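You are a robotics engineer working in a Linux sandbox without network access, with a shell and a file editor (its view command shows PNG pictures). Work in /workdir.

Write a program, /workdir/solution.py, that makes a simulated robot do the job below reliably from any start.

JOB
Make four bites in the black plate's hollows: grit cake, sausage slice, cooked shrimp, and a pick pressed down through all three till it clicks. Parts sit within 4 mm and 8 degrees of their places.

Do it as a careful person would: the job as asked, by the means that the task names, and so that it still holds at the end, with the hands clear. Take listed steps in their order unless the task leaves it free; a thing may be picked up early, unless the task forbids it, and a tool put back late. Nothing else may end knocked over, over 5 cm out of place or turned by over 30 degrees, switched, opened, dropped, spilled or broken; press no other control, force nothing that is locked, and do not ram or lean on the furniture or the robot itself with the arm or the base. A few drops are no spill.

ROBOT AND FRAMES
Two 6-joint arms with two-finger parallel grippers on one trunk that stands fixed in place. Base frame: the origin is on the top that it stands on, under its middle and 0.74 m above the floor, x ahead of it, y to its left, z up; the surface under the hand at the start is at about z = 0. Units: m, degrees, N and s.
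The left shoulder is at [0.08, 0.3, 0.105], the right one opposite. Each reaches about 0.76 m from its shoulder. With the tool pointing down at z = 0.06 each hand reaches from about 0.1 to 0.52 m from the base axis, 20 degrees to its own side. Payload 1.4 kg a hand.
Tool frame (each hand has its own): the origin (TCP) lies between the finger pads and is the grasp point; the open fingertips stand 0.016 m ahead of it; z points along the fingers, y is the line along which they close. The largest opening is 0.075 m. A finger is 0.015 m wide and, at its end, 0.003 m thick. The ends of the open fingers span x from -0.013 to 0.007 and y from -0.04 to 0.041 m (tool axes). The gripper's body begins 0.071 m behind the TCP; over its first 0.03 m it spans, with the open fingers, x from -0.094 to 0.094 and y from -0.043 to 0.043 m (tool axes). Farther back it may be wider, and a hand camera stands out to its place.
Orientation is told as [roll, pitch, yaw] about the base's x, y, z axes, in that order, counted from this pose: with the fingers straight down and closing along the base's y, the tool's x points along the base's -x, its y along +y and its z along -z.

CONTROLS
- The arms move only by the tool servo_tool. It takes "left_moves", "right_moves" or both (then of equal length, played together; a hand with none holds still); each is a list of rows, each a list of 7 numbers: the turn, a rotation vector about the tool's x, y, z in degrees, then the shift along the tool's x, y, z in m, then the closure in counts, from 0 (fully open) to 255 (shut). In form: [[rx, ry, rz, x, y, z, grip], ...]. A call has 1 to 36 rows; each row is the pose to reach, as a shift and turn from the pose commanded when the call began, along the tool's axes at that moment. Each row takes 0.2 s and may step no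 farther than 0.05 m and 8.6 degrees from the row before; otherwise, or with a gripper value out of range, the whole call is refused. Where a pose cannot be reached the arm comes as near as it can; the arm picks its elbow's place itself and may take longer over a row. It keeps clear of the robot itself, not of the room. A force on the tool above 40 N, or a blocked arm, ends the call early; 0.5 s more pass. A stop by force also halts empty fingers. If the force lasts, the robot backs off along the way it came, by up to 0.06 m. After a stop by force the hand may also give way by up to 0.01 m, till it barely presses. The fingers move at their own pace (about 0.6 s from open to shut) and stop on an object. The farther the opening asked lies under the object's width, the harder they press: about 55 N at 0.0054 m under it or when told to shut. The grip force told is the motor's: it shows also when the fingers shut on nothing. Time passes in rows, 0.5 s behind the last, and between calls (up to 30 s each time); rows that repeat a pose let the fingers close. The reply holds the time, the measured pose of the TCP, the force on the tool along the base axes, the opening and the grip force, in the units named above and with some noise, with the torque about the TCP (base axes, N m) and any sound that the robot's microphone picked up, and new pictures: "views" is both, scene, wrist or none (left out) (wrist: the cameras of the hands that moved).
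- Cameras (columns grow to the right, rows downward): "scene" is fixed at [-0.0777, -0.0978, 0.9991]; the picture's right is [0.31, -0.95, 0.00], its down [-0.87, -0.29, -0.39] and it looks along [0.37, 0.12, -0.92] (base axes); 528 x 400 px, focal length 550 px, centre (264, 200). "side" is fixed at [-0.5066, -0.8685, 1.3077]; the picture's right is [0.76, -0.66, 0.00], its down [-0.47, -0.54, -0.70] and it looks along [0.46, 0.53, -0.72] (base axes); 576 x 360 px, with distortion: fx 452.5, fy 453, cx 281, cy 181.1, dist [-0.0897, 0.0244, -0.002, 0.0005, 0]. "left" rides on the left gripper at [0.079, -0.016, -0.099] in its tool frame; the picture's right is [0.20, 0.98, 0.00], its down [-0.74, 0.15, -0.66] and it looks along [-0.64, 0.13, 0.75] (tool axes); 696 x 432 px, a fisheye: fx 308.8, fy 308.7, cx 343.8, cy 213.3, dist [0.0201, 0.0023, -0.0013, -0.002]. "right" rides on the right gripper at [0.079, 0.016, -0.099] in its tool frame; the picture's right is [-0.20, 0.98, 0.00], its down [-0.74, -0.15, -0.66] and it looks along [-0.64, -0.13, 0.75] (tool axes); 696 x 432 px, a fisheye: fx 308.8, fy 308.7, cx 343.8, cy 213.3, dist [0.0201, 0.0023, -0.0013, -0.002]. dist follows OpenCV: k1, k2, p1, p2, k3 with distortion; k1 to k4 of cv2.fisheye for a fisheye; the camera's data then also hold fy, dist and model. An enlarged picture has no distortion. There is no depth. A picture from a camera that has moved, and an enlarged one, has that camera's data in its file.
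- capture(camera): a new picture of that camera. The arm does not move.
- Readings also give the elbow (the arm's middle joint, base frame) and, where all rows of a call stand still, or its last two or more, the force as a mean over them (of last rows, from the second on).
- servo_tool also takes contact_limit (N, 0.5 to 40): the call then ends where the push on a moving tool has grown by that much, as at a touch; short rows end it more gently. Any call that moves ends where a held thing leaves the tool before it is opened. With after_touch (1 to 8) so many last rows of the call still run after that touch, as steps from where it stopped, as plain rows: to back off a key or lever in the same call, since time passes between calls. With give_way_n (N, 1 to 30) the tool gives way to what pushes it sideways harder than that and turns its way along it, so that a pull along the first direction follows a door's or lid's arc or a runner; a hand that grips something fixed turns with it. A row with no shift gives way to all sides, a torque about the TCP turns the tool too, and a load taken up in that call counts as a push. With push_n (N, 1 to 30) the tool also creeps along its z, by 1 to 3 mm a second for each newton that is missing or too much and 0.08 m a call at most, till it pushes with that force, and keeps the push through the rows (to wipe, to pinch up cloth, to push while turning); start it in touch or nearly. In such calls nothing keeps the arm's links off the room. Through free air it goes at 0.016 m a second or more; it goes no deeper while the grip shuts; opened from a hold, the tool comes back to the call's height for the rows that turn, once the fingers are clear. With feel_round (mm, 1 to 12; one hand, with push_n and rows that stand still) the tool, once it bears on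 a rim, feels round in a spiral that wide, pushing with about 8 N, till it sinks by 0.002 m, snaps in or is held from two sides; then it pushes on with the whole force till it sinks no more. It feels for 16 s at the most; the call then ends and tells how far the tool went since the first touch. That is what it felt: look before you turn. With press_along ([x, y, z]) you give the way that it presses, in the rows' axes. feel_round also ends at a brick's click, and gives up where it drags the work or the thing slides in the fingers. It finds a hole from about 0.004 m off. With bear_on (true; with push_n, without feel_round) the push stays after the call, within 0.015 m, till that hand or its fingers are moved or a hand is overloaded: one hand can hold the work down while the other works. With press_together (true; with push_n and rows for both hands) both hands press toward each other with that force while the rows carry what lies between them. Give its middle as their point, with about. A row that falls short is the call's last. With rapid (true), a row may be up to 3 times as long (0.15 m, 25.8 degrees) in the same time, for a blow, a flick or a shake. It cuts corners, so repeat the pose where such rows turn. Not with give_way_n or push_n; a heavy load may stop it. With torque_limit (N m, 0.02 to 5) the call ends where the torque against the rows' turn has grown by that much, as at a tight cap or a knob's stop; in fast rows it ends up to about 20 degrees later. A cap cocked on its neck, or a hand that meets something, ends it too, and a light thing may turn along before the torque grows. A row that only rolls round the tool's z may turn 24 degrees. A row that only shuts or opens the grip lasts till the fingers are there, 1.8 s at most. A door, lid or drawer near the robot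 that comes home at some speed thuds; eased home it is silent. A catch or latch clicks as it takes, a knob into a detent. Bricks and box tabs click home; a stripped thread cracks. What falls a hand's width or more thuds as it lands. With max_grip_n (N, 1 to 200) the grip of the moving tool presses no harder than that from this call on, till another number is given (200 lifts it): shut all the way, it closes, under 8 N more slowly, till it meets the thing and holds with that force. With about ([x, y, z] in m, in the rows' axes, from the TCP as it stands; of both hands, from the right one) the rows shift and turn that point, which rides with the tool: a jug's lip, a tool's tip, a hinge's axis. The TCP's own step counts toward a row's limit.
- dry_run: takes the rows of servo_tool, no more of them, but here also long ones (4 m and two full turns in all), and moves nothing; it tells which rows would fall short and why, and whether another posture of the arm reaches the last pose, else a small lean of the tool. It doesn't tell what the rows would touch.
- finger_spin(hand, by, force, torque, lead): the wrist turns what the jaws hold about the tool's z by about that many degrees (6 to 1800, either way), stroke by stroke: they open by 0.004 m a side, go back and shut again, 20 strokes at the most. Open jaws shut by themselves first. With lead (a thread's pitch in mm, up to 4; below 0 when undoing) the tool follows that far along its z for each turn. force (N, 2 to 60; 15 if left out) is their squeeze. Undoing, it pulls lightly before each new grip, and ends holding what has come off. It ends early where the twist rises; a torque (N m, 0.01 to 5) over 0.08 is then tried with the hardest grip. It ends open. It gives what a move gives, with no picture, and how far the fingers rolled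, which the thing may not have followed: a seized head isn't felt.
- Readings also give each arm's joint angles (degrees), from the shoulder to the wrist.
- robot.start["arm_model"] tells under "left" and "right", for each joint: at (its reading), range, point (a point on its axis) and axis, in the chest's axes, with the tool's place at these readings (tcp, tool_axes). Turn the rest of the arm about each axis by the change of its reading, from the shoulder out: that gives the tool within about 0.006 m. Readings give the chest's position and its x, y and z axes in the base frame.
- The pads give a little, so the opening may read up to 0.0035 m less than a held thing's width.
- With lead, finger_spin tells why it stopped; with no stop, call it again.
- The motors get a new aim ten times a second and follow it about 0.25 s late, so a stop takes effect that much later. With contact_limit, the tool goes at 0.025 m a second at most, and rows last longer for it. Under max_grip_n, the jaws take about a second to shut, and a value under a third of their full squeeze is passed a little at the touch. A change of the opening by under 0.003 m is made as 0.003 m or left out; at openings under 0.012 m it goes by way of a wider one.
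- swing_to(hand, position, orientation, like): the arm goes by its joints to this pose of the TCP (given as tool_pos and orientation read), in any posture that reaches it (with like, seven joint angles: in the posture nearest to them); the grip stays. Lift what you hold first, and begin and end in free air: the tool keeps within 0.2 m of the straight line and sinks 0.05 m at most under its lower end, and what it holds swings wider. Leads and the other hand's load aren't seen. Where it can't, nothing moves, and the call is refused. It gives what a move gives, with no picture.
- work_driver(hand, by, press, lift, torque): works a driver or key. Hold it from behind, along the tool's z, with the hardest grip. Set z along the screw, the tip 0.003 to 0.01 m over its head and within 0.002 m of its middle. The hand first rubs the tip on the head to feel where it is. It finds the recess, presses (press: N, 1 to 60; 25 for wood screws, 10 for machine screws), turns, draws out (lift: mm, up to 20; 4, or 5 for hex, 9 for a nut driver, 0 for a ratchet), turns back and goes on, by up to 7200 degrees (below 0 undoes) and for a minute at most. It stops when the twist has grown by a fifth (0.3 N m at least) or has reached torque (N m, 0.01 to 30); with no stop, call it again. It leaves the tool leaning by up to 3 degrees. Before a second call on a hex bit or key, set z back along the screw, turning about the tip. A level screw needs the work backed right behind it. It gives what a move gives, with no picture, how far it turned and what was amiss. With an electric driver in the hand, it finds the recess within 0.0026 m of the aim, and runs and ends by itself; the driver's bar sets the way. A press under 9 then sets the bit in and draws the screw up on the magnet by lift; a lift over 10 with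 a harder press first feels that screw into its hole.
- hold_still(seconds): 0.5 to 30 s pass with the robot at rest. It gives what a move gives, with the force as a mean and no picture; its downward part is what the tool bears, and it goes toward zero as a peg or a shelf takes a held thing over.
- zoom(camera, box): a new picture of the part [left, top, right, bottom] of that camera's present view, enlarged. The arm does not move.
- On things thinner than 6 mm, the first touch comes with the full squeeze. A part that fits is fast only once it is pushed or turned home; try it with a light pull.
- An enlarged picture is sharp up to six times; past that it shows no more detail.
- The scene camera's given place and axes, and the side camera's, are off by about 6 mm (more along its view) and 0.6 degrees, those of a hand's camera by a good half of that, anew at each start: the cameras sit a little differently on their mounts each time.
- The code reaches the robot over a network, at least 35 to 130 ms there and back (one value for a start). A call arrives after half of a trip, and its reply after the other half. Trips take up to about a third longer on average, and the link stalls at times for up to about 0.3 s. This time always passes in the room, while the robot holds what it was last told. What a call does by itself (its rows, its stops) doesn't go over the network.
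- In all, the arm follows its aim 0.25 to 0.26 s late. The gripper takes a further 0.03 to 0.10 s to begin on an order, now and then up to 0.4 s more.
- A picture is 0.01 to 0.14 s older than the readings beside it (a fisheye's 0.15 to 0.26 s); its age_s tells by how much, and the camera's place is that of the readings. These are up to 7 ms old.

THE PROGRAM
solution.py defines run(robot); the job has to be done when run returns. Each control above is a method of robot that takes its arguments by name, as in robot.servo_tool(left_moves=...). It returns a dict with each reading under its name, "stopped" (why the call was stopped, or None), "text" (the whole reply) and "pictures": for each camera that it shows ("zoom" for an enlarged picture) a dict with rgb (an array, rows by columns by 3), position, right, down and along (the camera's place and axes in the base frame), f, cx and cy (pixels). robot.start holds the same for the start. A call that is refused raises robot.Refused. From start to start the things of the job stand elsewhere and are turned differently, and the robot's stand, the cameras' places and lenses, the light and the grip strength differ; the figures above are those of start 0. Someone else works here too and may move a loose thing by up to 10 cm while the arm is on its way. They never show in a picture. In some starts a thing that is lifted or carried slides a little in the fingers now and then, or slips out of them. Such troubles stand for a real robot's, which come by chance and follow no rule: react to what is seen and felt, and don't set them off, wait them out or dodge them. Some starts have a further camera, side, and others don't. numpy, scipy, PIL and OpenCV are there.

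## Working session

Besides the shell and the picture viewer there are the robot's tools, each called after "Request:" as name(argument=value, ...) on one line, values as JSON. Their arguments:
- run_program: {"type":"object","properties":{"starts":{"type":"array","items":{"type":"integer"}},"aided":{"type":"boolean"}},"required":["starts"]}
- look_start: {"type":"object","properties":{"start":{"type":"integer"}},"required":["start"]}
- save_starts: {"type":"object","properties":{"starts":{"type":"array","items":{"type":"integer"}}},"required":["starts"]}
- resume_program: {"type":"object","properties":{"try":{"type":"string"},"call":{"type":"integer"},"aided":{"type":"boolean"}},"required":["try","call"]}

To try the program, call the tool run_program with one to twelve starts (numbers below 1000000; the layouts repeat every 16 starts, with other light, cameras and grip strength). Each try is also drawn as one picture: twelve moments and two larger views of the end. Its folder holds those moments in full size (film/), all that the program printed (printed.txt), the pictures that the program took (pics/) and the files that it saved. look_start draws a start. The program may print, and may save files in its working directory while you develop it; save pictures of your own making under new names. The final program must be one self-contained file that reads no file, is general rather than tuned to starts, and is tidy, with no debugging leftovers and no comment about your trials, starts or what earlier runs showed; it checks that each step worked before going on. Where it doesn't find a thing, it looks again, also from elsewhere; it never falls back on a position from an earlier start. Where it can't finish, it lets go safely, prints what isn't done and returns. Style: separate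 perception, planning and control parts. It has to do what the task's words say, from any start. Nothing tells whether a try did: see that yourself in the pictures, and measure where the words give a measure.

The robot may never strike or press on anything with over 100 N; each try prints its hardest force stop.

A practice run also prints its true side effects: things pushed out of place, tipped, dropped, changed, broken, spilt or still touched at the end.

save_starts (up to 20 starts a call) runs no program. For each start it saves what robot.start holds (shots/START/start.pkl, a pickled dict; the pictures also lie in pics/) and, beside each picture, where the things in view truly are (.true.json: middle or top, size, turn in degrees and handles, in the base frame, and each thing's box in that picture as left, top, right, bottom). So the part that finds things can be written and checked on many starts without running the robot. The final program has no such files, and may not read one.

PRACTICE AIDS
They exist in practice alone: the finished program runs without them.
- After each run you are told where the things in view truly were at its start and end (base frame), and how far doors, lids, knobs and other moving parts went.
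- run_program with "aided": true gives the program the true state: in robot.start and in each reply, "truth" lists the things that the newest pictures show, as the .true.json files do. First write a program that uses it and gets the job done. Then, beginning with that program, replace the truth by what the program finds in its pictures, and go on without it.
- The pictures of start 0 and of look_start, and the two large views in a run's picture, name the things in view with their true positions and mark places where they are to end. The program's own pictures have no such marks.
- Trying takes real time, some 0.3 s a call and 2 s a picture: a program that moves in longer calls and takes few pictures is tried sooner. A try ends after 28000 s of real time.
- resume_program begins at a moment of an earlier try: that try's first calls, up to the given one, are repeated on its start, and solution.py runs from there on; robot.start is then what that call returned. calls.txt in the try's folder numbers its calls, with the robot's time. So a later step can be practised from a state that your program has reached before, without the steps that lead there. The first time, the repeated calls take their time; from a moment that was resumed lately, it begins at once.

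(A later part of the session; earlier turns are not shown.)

View /workdir/tmp/m0.png

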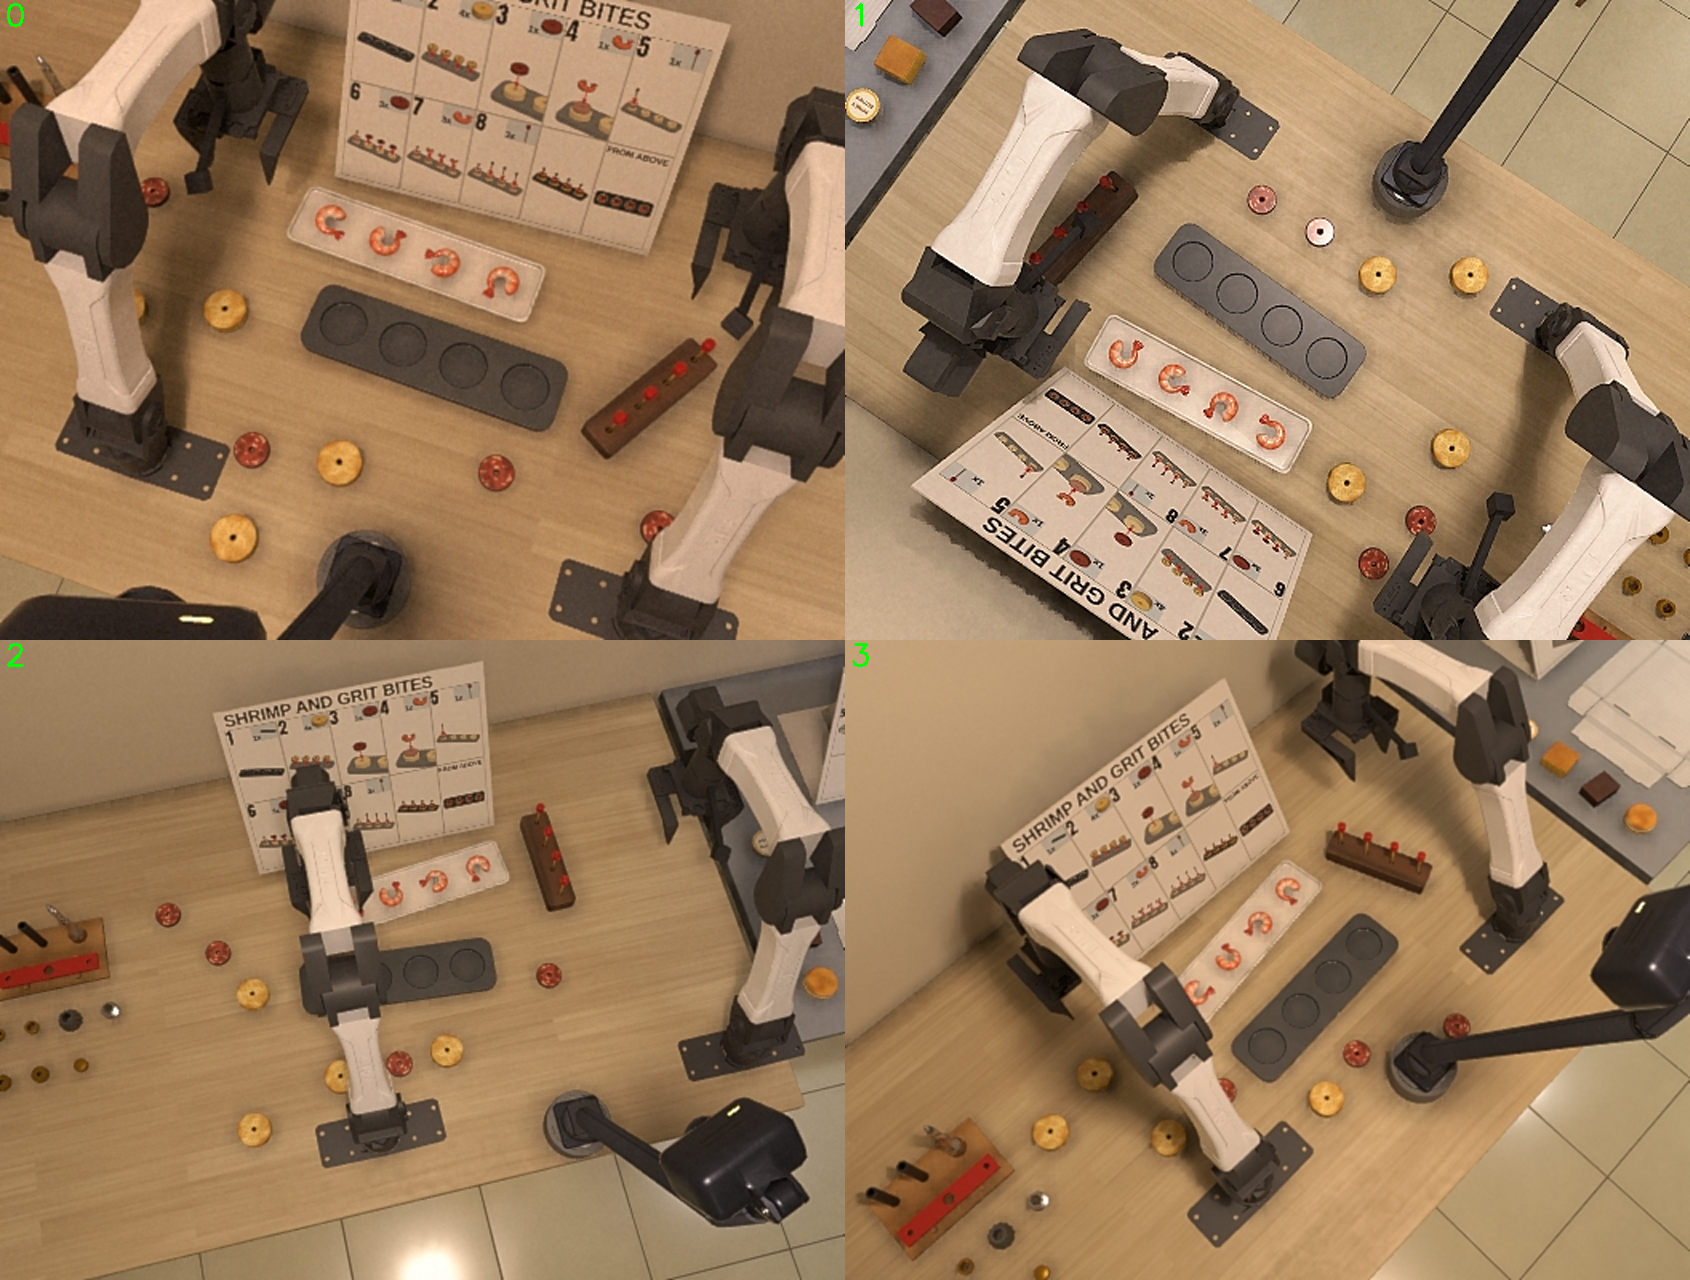

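View /workdir/tmp/m1.png

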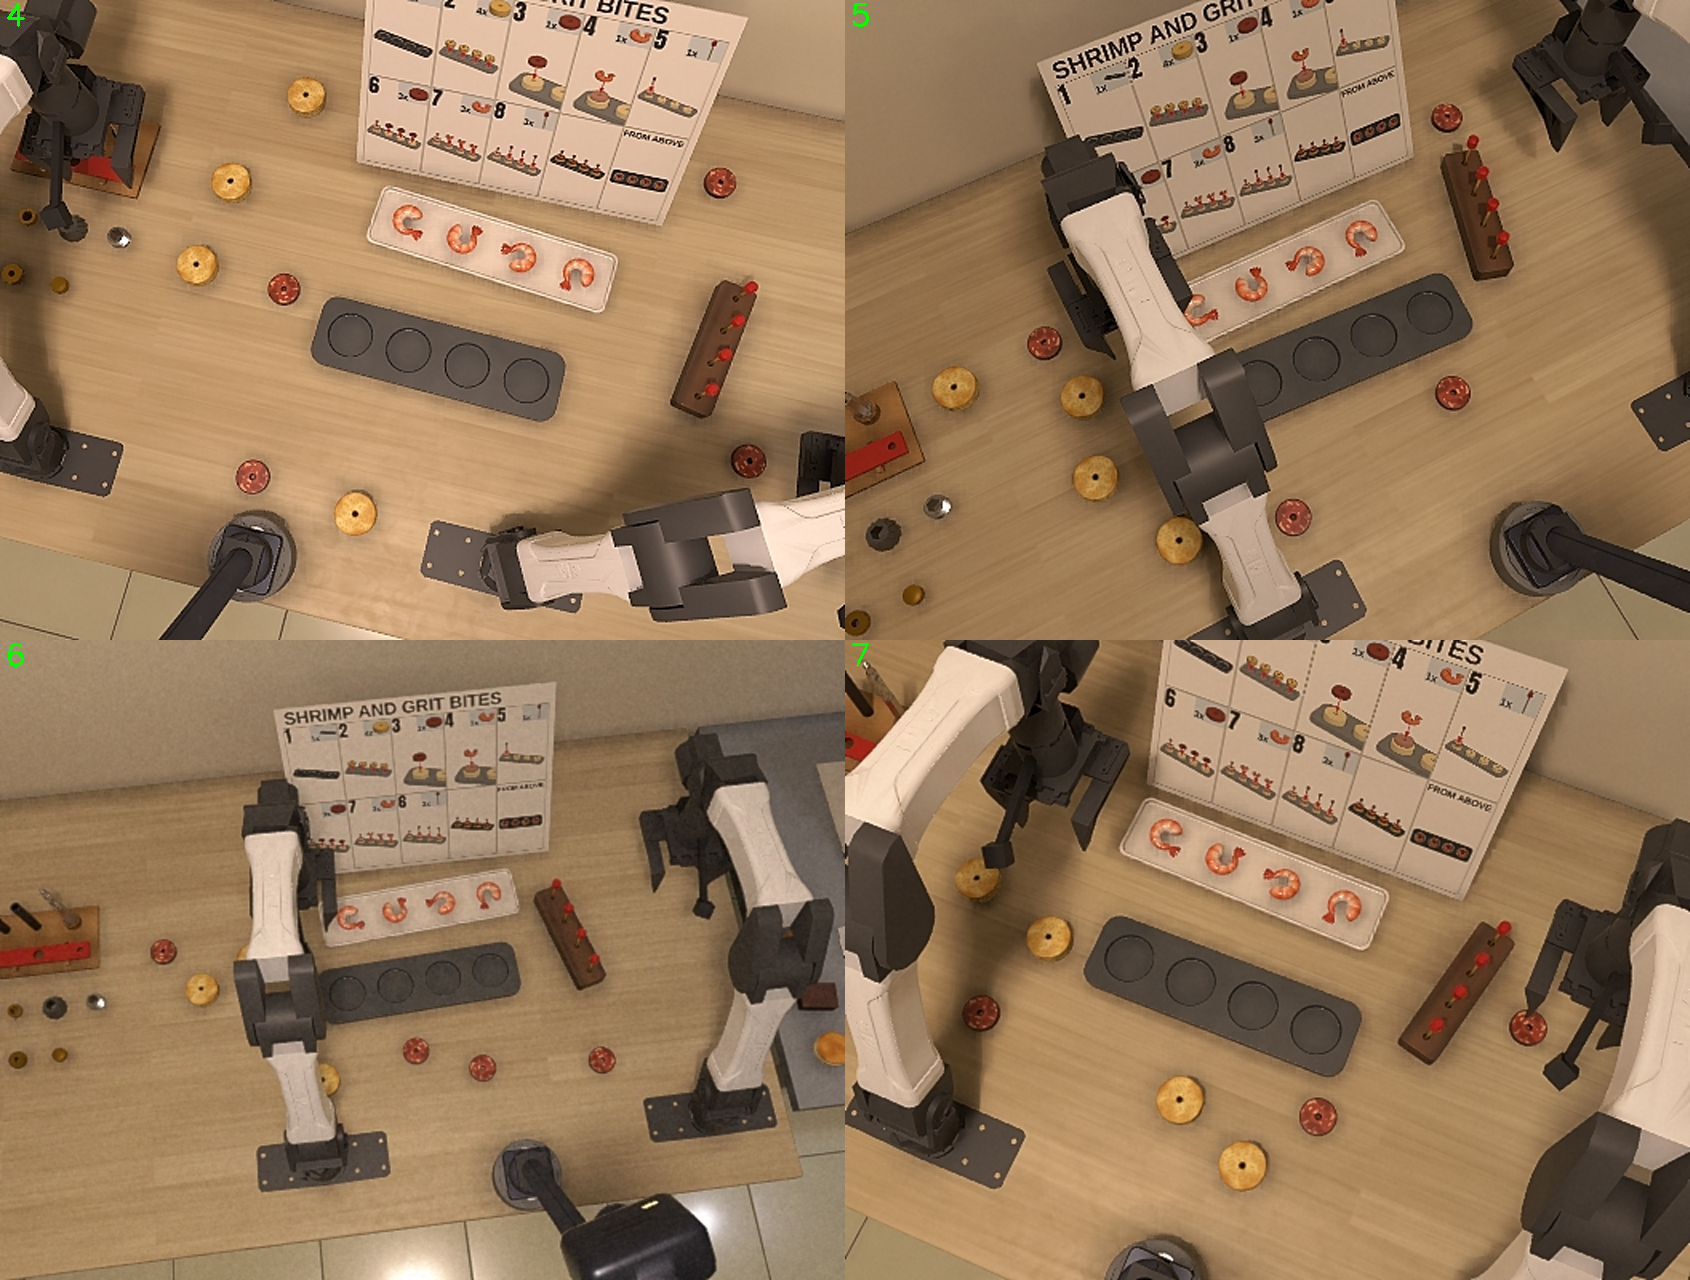

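View /workdir/tmp/m2.png

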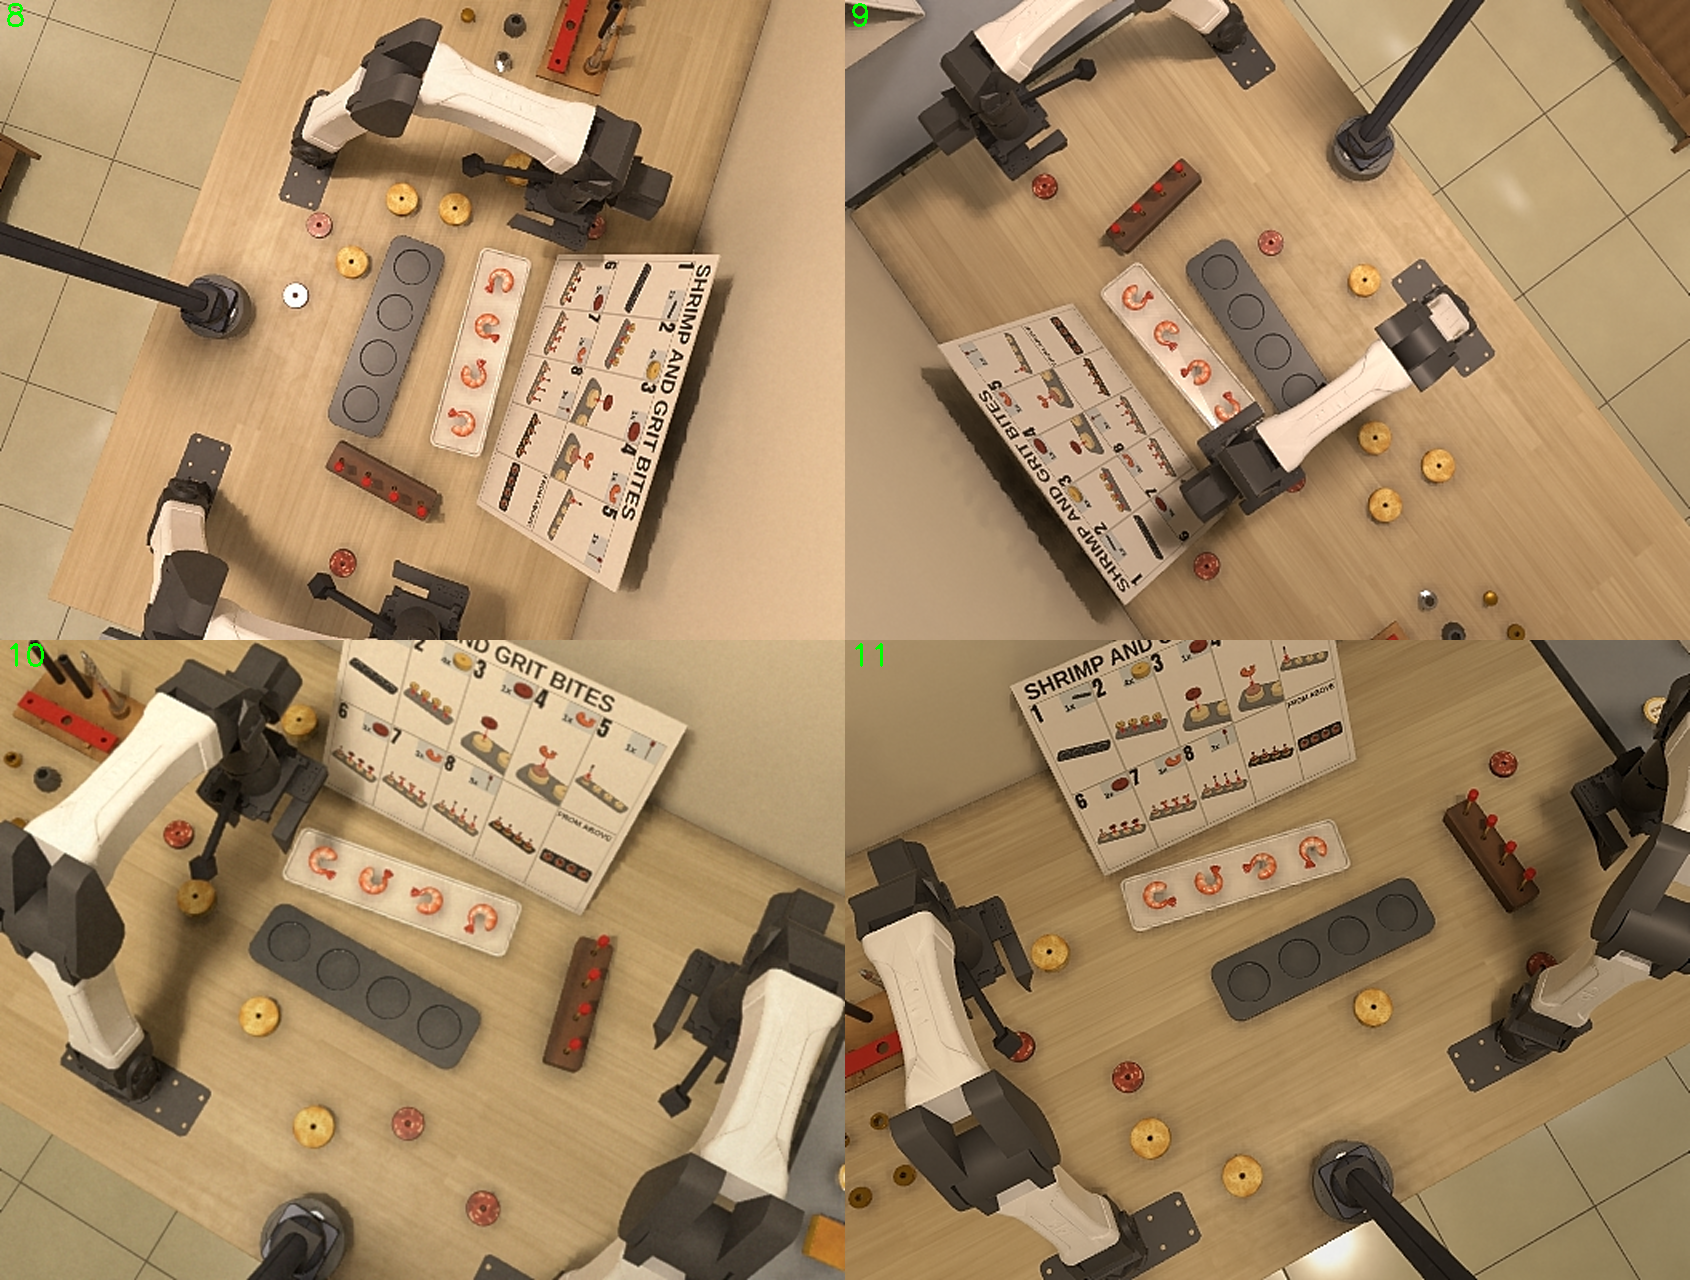

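View /workdir/tmp/m3.png

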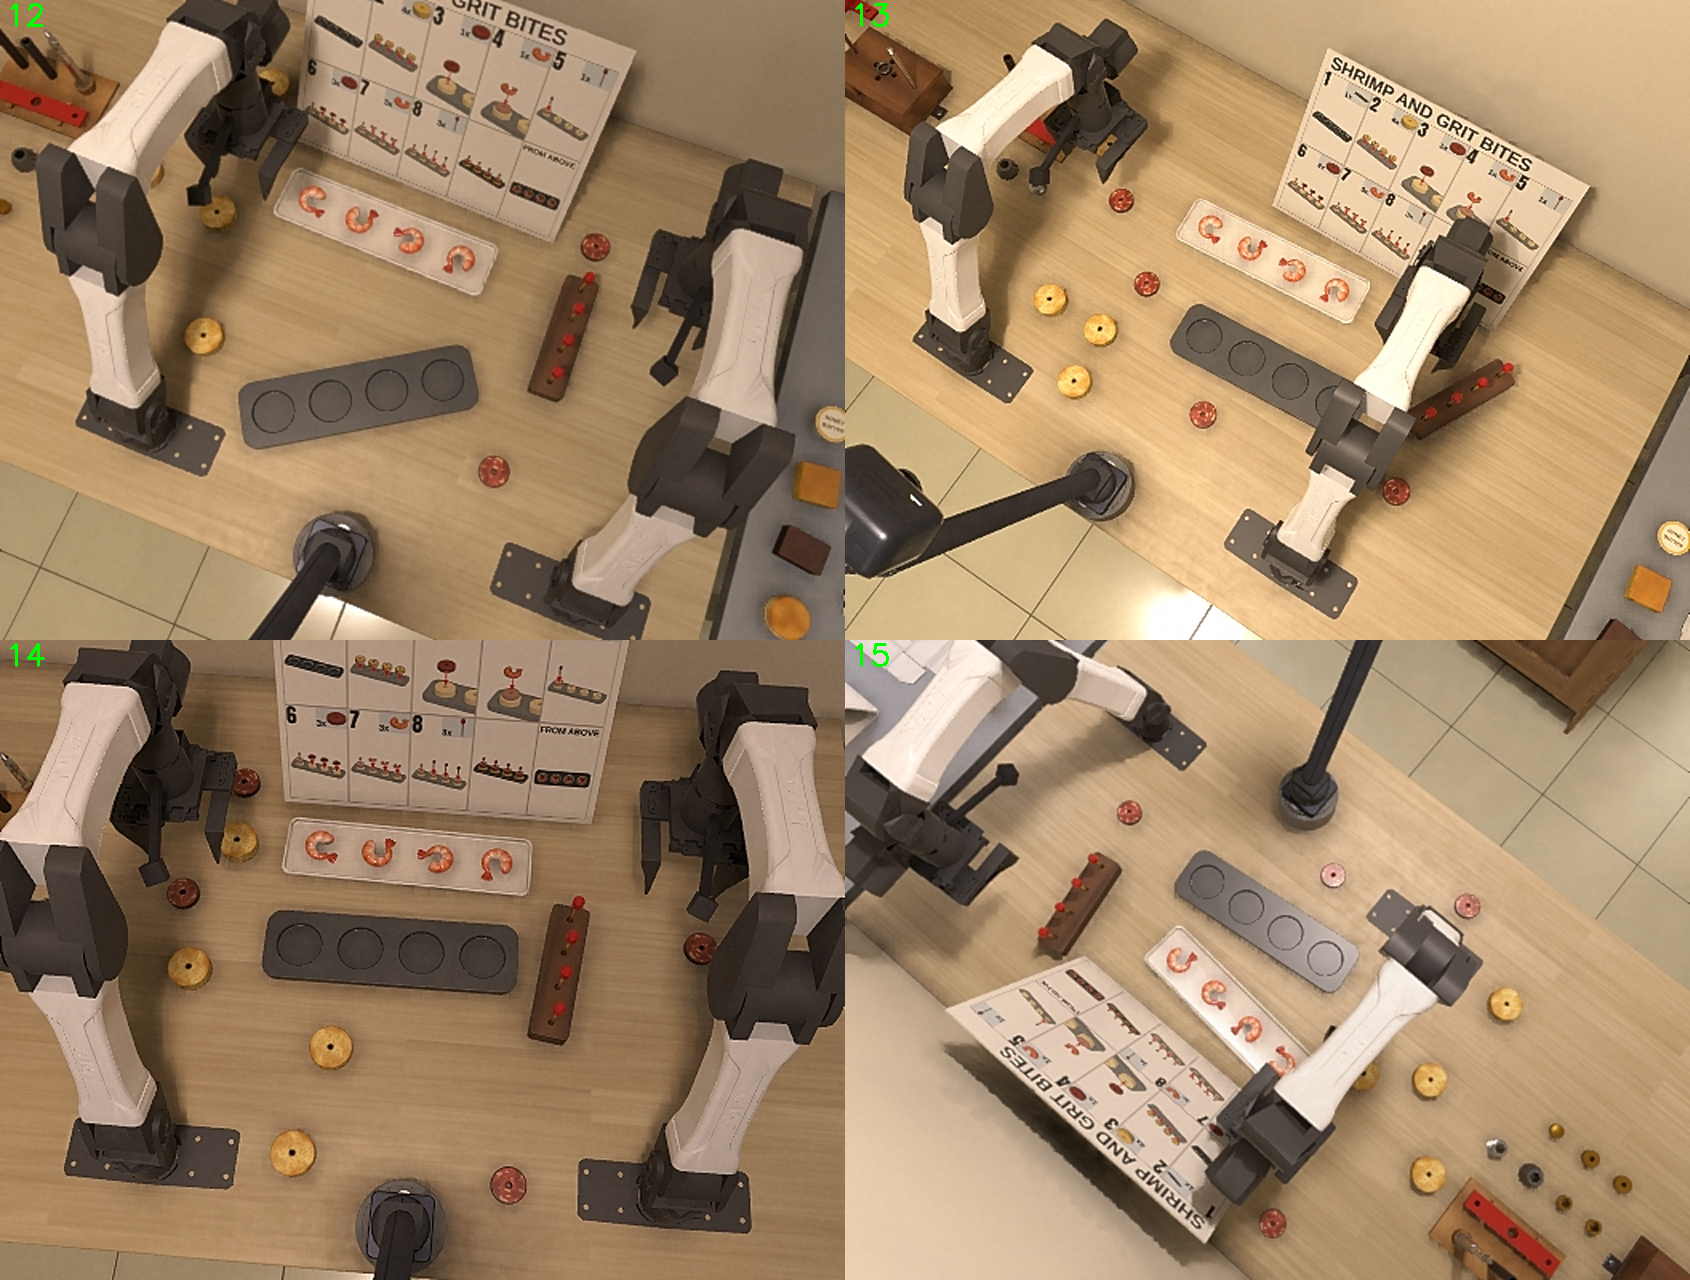

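```bash
cd /workdir; cat > solution.py <<'E'
import numpy as np, cv2, pickle
def run(robot):
    print(dir(robot))
    for t in robot.start.get('truth',[]): print(t)
    boxes={'card':[215,0,470,165],'c1':[215,0,320,80],'c2':[300,0,400,90],'c3':[370,10,470,100],'c4':[215,50,320,130],'c5':[310,75,380,140],'c6':[375,90,445,155],'tray':[225,110,395,200],'plate':[190,180,360,270],'picks':[410,170,490,265],'cake':[190,290,255,345],'saus':[130,155,200,210]}
    for k,b in boxes.items():
        r=robot.zoom(camera='scene',box=b)
        p=r['pictures']['zoom']
        print(k,{a:(b.shape if a=='rgb' else b) for a,b in p.items()}, r.get('clock'))
    print(r['text'])
E
```

```text
(no output)
```

Request:
run_program(starts=[4], aided=true)

```text
start 4: the program ran to its end; ended at 2 s after 12 calls; force stops 0; side effects: none; picture: runs/003_start4/film.png
truly, at the start (base frame, m): long stoneware plate middle [0.293, -0.161, 0.006], turned -91.0 degrees; grit cake middle [0.462, 0.164, 0.01], turned 90.0 degrees; sausage slice middle [0.093, 0.03, 0.005], turned 29.0 degrees; cooked shrimp middle [0.463, -0.081, 0.011], turned -85.0 degrees; grit cake middle [0.079, -0.107, 0.01], turned -98.0 degrees; sausage slice middle [0.336, 0.057, 0.005], turned 68.0 degrees; cooked shrimp middle [0.458, -0.159, 0.011], turned 5.0 degrees; grit cake middle [0.607, 0.098, 0.01], turned 66.0 degrees; sausage slice middle [0.256, -0.571, 0.005], turned 0.0 degrees; cooked shrimp middle [0.451, -0.235, 0.011], turned 120.0 degrees; grit cake middle [0.34, 0.175, 0.01], turned -27.0 degrees; sausage slice middle [0.615, -0.477, 0.005], turned 44.0 degrees; cooked shrimp middle [0.444, -0.313, 0.011], turned -165.0 degrees; bamboo pick middle [0.319, -0.491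, 0.044], turned -101.0 degrees; bamboo pick middle [0.364, -0.5, 0.044], turned -101.0 degrees; bamboo pick middle [0.409, -0.509, 0.044], turned -101.0 degrees
truly, at the end (base frame, m): long stoneware plate middle [0.293, -0.161, 0.006], turned -91.0 degrees; grit cake middle [0.462, 0.164, 0.01], turned 90.0 degrees; sausage slice middle [0.093, 0.03, 0.005], turned 29.0 degrees; cooked shrimp middle [0.463, -0.081, 0.011], turned -85.0 degrees; grit cake middle [0.079, -0.107, 0.01], turned -98.0 degrees; sausage slice middle [0.336, 0.057, 0.005], turned 68.0 degrees; cooked shrimp middle [0.458, -0.159, 0.011], turned 5.0 degrees; grit cake middle [0.607, 0.098, 0.01], turned 66.0 degrees; sausage slice middle [0.256, -0.571, 0.005], turned 0.0 degrees; cooked shrimp middle [0.451, -0.235, 0.011], turned 120.0 degrees; grit cake middle [0.34, 0.175, 0.01], turned -27.0 degrees; sausage slice middle [0.615, -0.477, 0.005], turned 44.0 degrees; cooked shrimp middle [0.444, -0.313, 0.011], turned -165.0 degrees; bamboo pick middle [0.319, -0.491, 0.044], turned -101.0 degrees; bamboo pick middle [0.364, -0.5, 0.044], turned -101.0 degrees; bamboo pick middle [0.409, -0.509, 0.044], turned -101.0 degrees
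 'rgb': (400, 528, 3)} None
c3 {'position': array([ 0.1038, -0.1991,  1.0861]), 'right': array([ 0.2365, -0.9716,  0.    ]), 'down': array([-0.9486, -0.2309, -0.2165]), 'along': array([ 0.2104,  0.0512, -0.9763]), 'f': 2387.5, 'cx': -429.3, 'cy': 844.4, 'age_s': 0.07, 'rgb': (400, 528, 3)} None
c4 {'position': array([ 0.1038, -0.1991,  1.0861]), 'right': array([ 0.2365, -0.9716,  0.    ]), 'down': array([-0.9486, -0.2309, -0.2165]), 'along': array([ 0.2104,  0.0512, -0.9763]), 'f': 2686.0, 'cx': 246.5, 'cy': 750.0, 'age_s': 0.083, 'rgb': (400, 528, 3)} None
c5 {'position': array([ 0.1038, -0.1991,  1.0861]), 'right': array([ 0.2365, -0.9716,  0.    ]), 'down': array([-0.9486, -0.2309, -0.2165]), 'along': array([ 0.2104,  0.0512, -0.9763]), 'f': 3305.8, 'cx': -234.5, 'cy': 769.2, 'age_s': 0.07, 'rgb': (400, 528, 3)} None
c6 {'position': array([ 0.1038, -0.1991,  1.0861]), 'right': array([ 0.2365, -0.9716,  0.    ]), 'down': array([-0.9486, -0.2309, -0.2165]), 'along': array([ 0.2104,  0.0512, -0.9763]), 'f': 3305.8, 'cx': -634.5, 'cy': 676.9, 'age_s': 0.076, 'rgb': (400, 528, 3)} None
tray {'position': array([ 0.1038, -0.1991,  1.0861]), 'right': array([ 0.2365, -0.9716,  0.    ]), 'down': array([-0.9486, -0.2309, -0.2165]), 'along': array([ 0.2104,  0.0512, -0.9763]), 'f': 1668.4, 'cx': 121.1, 'cy': 339.8, 'age_s': 0.093, 'rgb': (400, 528, 3)} None
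plate {'position': array([ 0.1038, -0.1991,  1.0861]), 'right': array([ 0.2365, -0.9716,  0.    ]), 'down': array([-0.9486, -0.2309, -0.2165]), 'along': array([ 0.2104,  0.0512, -0.9763]), 'f': 1668.4, 'cx': 229.8, 'cy': 122.4, 'age_s': 0.09, 'rgb': (400, 528, 3)} None
picks {'position': array([ 0.1038, -0.1991,  1.0861]), 'right': array([ 0.2365, -0.9716,  0.    ]), 'down': array([-0.9486, -0.2309, -0.2165]), 'along': array([ 0.2104,  0.0512, -0.9763]), 'f': 2261.9, 'cx': -519.2, 'cy': 126.3, 'age_s': 0.073, 'rgb': (400, 528, 3)} None
cake {'position': array([ 0.1038, -0.1991,  1.0861]), 'right': array([ 0.2365, -0.9716,  0.    ]), 'down': array([-0.9486, -0.2309, -0.2165]), 'along': array([ 0.2104,  0.0512, -0.9763]), 'f': 3906.8, 'cx': 565.8, 'cy': -654.5, 'age_s': 0.093, 'rgb': (400, 528, 3)} None
saus {'position': array([ 0.1038, -0.1991,  1.0861]), 'right': array([ 0.2365, -0.9716,  0.    ]), 'down': array([-0.9486, -0.2309, -0.2165]), 'along': array([ 0.2104,  0.0512, -0.9763]), 'f': 3906.8, 'cx': 984.0, 'cy': 327.3, 'age_s': 0.079, 'rgb': (400, 528, 3)} None
7.27 times; it has an f, cx and cy of its own
```

```bash
cd /workdir; R=runs/003_start4; ls $R $R/pics; head -c 5000 $R/printed.txt; cat > tmp/grid.py <<'E'
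import sys,cv2,numpy as np
out=sys.argv[1]; n=int(sys.argv[2]); sc=float(sys.argv[3]); fs=sys.argv[4:]
ims=[cv2.imread(f) for f in fs]
ims=[cv2.resize(i,None,fx=sc,fy=sc,interpolation=cv2.INTER_AREA if sc<1 else cv2.INTER_CUBIC) for i in ims]
H=max(i.shape[0] for i in ims);W=max(i.shape[1] for i in ims)
rows=(len(ims)+n-1)//n
G=np.zeros((rows*H,n*W,3),np.uint8)
for k,(i,f) in enumerate(zip(ims,fs)):
    cv2.putText(i,f.split('/')[-1][:-4],(3,14),0,0.5,(0,255,0),1)
    G[k//n*H:k//n*H+i.shape[0],k%n*W:k%n*W+i.shape[1]]=i
cv2.imwrite(out,G)
E
python3 tmp/grid.py tmp/a.png 3 1 $R/pics/*zoom*.png
```

```text
runs/003_start4:
calls.txt
film
film.png
pics
printed.txt
solution.py

runs/003_start4/pics:
000_left.json
000_left.png
000_right.json
000_right.png
000_scene.json
000_scene.png
000_side.json
000_side.png
001_zoom.json
001_zoom.png
002_zoom.json
002_zoom.png
003_zoom.json
003_zoom.png
004_zoom.json
004_zoom.png
005_zoom.json
005_zoom.png
006_zoom.json
006_zoom.png
007_zoom.json
007_zoom.png
008_zoom.json
008_zoom.png
009_zoom.json
009_zoom.png
010_zoom.json
010_zoom.png
011_zoom.json
011_zoom.png
012_zoom.json
012_zoom.png
['Refused', '__class__', '__copy__', '__deepcopy__', '__delattr__', '__dict__', '__dir__', '__doc__', '__eq__', '__firstlineno__', '__format__', '__ge__', '__getattr__', '__getattribute__', '__getstate__', '__gt__', '__hash__', '__init__', '__init_subclass__', '__le__', '__lt__', '__module__', '__ne__', '__new__', '__reduce__', '__reduce_ex__', '__repr__', '__setattr__', '__sizeof__', '__static_attributes__', '__str__', '__subclasshook__', '__weakref__', '_answer', '_n', 'start']
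{'name': 'long stoneware plate', 'centre': [0.293, -0.161, 0.006], 'size': [0.324, 0.092, 0.012], 'yaw': -91.0, 'tilt': 0, 'foot_top_z': [0.0, 0.012]}
{'name': 'grit cake', 'centre': [0.462, 0.164, 0.01], 'size': [0.052, 0.052, 0.02], 'yaw': 90.0, 'tilt': 0, 'foot_top_z': [0.0, 0.02]}
{'name': 'sausage slice', 'centre': [0.093, 0.03, 0.005], 'size': [0.042, 0.04, 0.01], 'yaw': 29.0, 'tilt': 0, 'foot_top_z': [0.0, 0.01]}
{'name': 'cooked shrimp', 'centre': [0.463, -0.081, 0.011], 'size': [0.043, 0.047, 0.015], 'yaw': -85.0, 'tilt': 0, 'foot_top_z': [0.004, 0.019]}
{'name': 'grit cake', 'centre': [0.079, -0.107, 0.01], 'size': [0.052, 0.052, 0.02], 'yaw': -98.0, 'tilt': 0, 'foot_top_z': [0.0, 0.02]}
{'name': 'sausage slice', 'centre': [0.336, 0.057, 0.005], 'size': [0.042, 0.04, 0.01], 'yaw': 68.0, 'tilt': 0, 'foot_top_z': [0.0, 0.01]}
{'name': 'cooked shrimp', 'centre': [0.458, -0.159, 0.011], 'size': [0.043, 0.047, 0.015], 'yaw': 5.0, 'tilt': 0, 'foot_top_z': [0.004, 0.019]}
{'name': 'grit cake', 'centre': [0.607, 0.098, 0.01], 'size': [0.052, 0.052, 0.02], 'yaw': 66.0, 'tilt': 0, 'foot_top_z': [0.0, 0.02]}
{'name': 'sausage slice', 'centre': [0.256, -0.571, 0.005], 'size': [0.042, 0.04, 0.01], 'yaw': 0.0, 'tilt': 0, 'foot_top_z': [0.0, 0.01]}
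{'name': 'cooked shrimp', 'centre': [0.451, -0.235, 0.011], 'size': [0.043, 0.047, 0.015], 'yaw': 120.0, 'tilt': 0, 'foot_top_z': [0.004, 0.019]}
{'name': 'grit cake', 'centre': [0.34, 0.175, 0.01], 'size': [0.052, 0.052, 0.02], 'yaw': -27.0, 'tilt': 0, 'foot_top_z': [0.0, 0.02]}
{'name': 'sausage slice', 'centre': [0.615, -0.477, 0.005], 'size': [0.042, 0.04, 0.01], 'yaw': 44.0, 'tilt': 0, 'foot_top_z': [0.0, 0.01]}
{'name': 'cooked shrimp', 'centre': [0.444, -0.313, 0.011], 'size': [0.043, 0.047, 0.015], 'yaw': -165.0, 'tilt': 0, 'foot_top_z': [0.004, 0.019]}
{'name': 'bamboo pick', 'centre': [0.319, -0.491, 0.044], 'size': [0.014, 0.014, 0.078], 'yaw': -101.0, 'tilt': 3, 'foot_top_z': [0.005, 0.083]}
{'name': 'bamboo pick', 'centre': [0.364, -0.5, 0.044], 'size': [0.014, 0.014, 0.078], 'yaw': -101.0, 'tilt': 3, 'foot_top_z': [0.005, 0.083]}
{'name': 'bamboo pick', 'centre': [0.409, -0.509, 0.044], 'size': [0.014, 0.014, 0.078], 'yaw': -101.0, 'tilt': 3, 'foot_top_z': [0.005, 0.083]}
card {'position': array([ 0.1038, -0.1991,  1.0861]), 'right': array([ 0.2365, -0.9716,  0.    ]), 'down': array([-0.9486, -0.2309, -0.2165]), 'along': array([ 0.2104,  0.0512, -0.9763]), 'f': 1112.3, 'cx': 101.5, 'cy': 414.1, 'age_s': 0.07, 'rgb': (400, 528, 3)} None
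c1 {'position': array([ 0.1038, -0.1991,  1.0861]), 'right': array([ 0.2365, -0.9716,  0.    ]), 'down': array([-0.9486, -0.2309, -0.2165]), 'along': array([ 0.2104,  0.0512, -0.9763]), 'f': 2686.0, 'cx': 246.5, 'cy': 1000.0, 'age_s': 0.1, 'rgb': (400, 528, 3)} None
c2 {'position': array([ 0.1038, -0.1991,  1.0861]), 'right': array([ 0.2365, -0.9716,  0.    ]), 'down': array([-0.9486, -0.2309, -0.2165]), 'along': array([ 0.2104,  0.0512, -0.9763]), 'f': 2387.5, 'cx': -118.2, 'cy': 888.9, 'age_s': 0.083, 'rgb': (400, 528, 3)} None
c3 {'position': array([ 0.1038, -0.1991,  1.0861]), 'right': array([ 0.2365, -0.9716,  0.    ]), 'down': array([-0.9486, -0.2309, -0.2165]), 'along': array([ 0.2104,  0.0512, -0.9763]), 'f': 2387.5, 'cx': -429.3, 'cy': 844.4, 'age_s': 0.07, 'rgb': (400, 528, 3)} None
c4 {'position': array([ 0.1038, -0.1991,  1.0861]), 'right': array([ 0.2365, -0.9716,  0.    ]), 'down': array([-0.9486, -0.2309, -0.2165]), 'along': array([ 0.2104,  0.0512, -0.9763]), 'f': 2686.0, 'cx': 246.5, 'cy': 750.0, 'age_s': 0.083, 'rgb': (400, 528, 3)} None
c5 {'position': array([ 0.1038, -0.1991,  1.0861]), 'right': array([ 0.2365, -0.9716,  0.    ]), 'down': array([-0.9486, -0.2309, -0.2165]), 'along': array([ 0.2104,  0.0512, -0.9763]), 'f': 3305.8, 'cx': -234.5, 'cy': 769.2, 'age_s': 0.07, 'rgb': (400, 528, 3)} None
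c6 {'position': array([ 0.1038, -0.1991,  1.0861]), 'right': array([ 0.2365, -0.9716,  0.    ]), 'down': array([-0.9486, -0.2309, -0.2165]), 'along': array([ 0.2104,  0.0512, -0.9763]), 'f': 3305.8, 'cx': -634.5, 'cy': 676.9, 'age_s': 0.076, 'rgb': (400, 528, 3)} None
tray {'position': array([ 0.1038, -0.1991,  1.0861]), 'right': array([ 0.2365, -0.9716,  0.    ]), 'down': array([-0.9486, -0.2309, -0.2165]), 'along': array([ 0.2104,  0.0512, -0.9763]), 'f': 1668.4, 'cx': 121.1, 'cy': 339.8, 'age_s': 0.093, 'rgb': (400, 528, 3)} None
plate {'position': array([ 0.1038, -0.1991,  1.0861]), 'right': array([ 0.2365, -0.9716,  0.    ]), 'd
```

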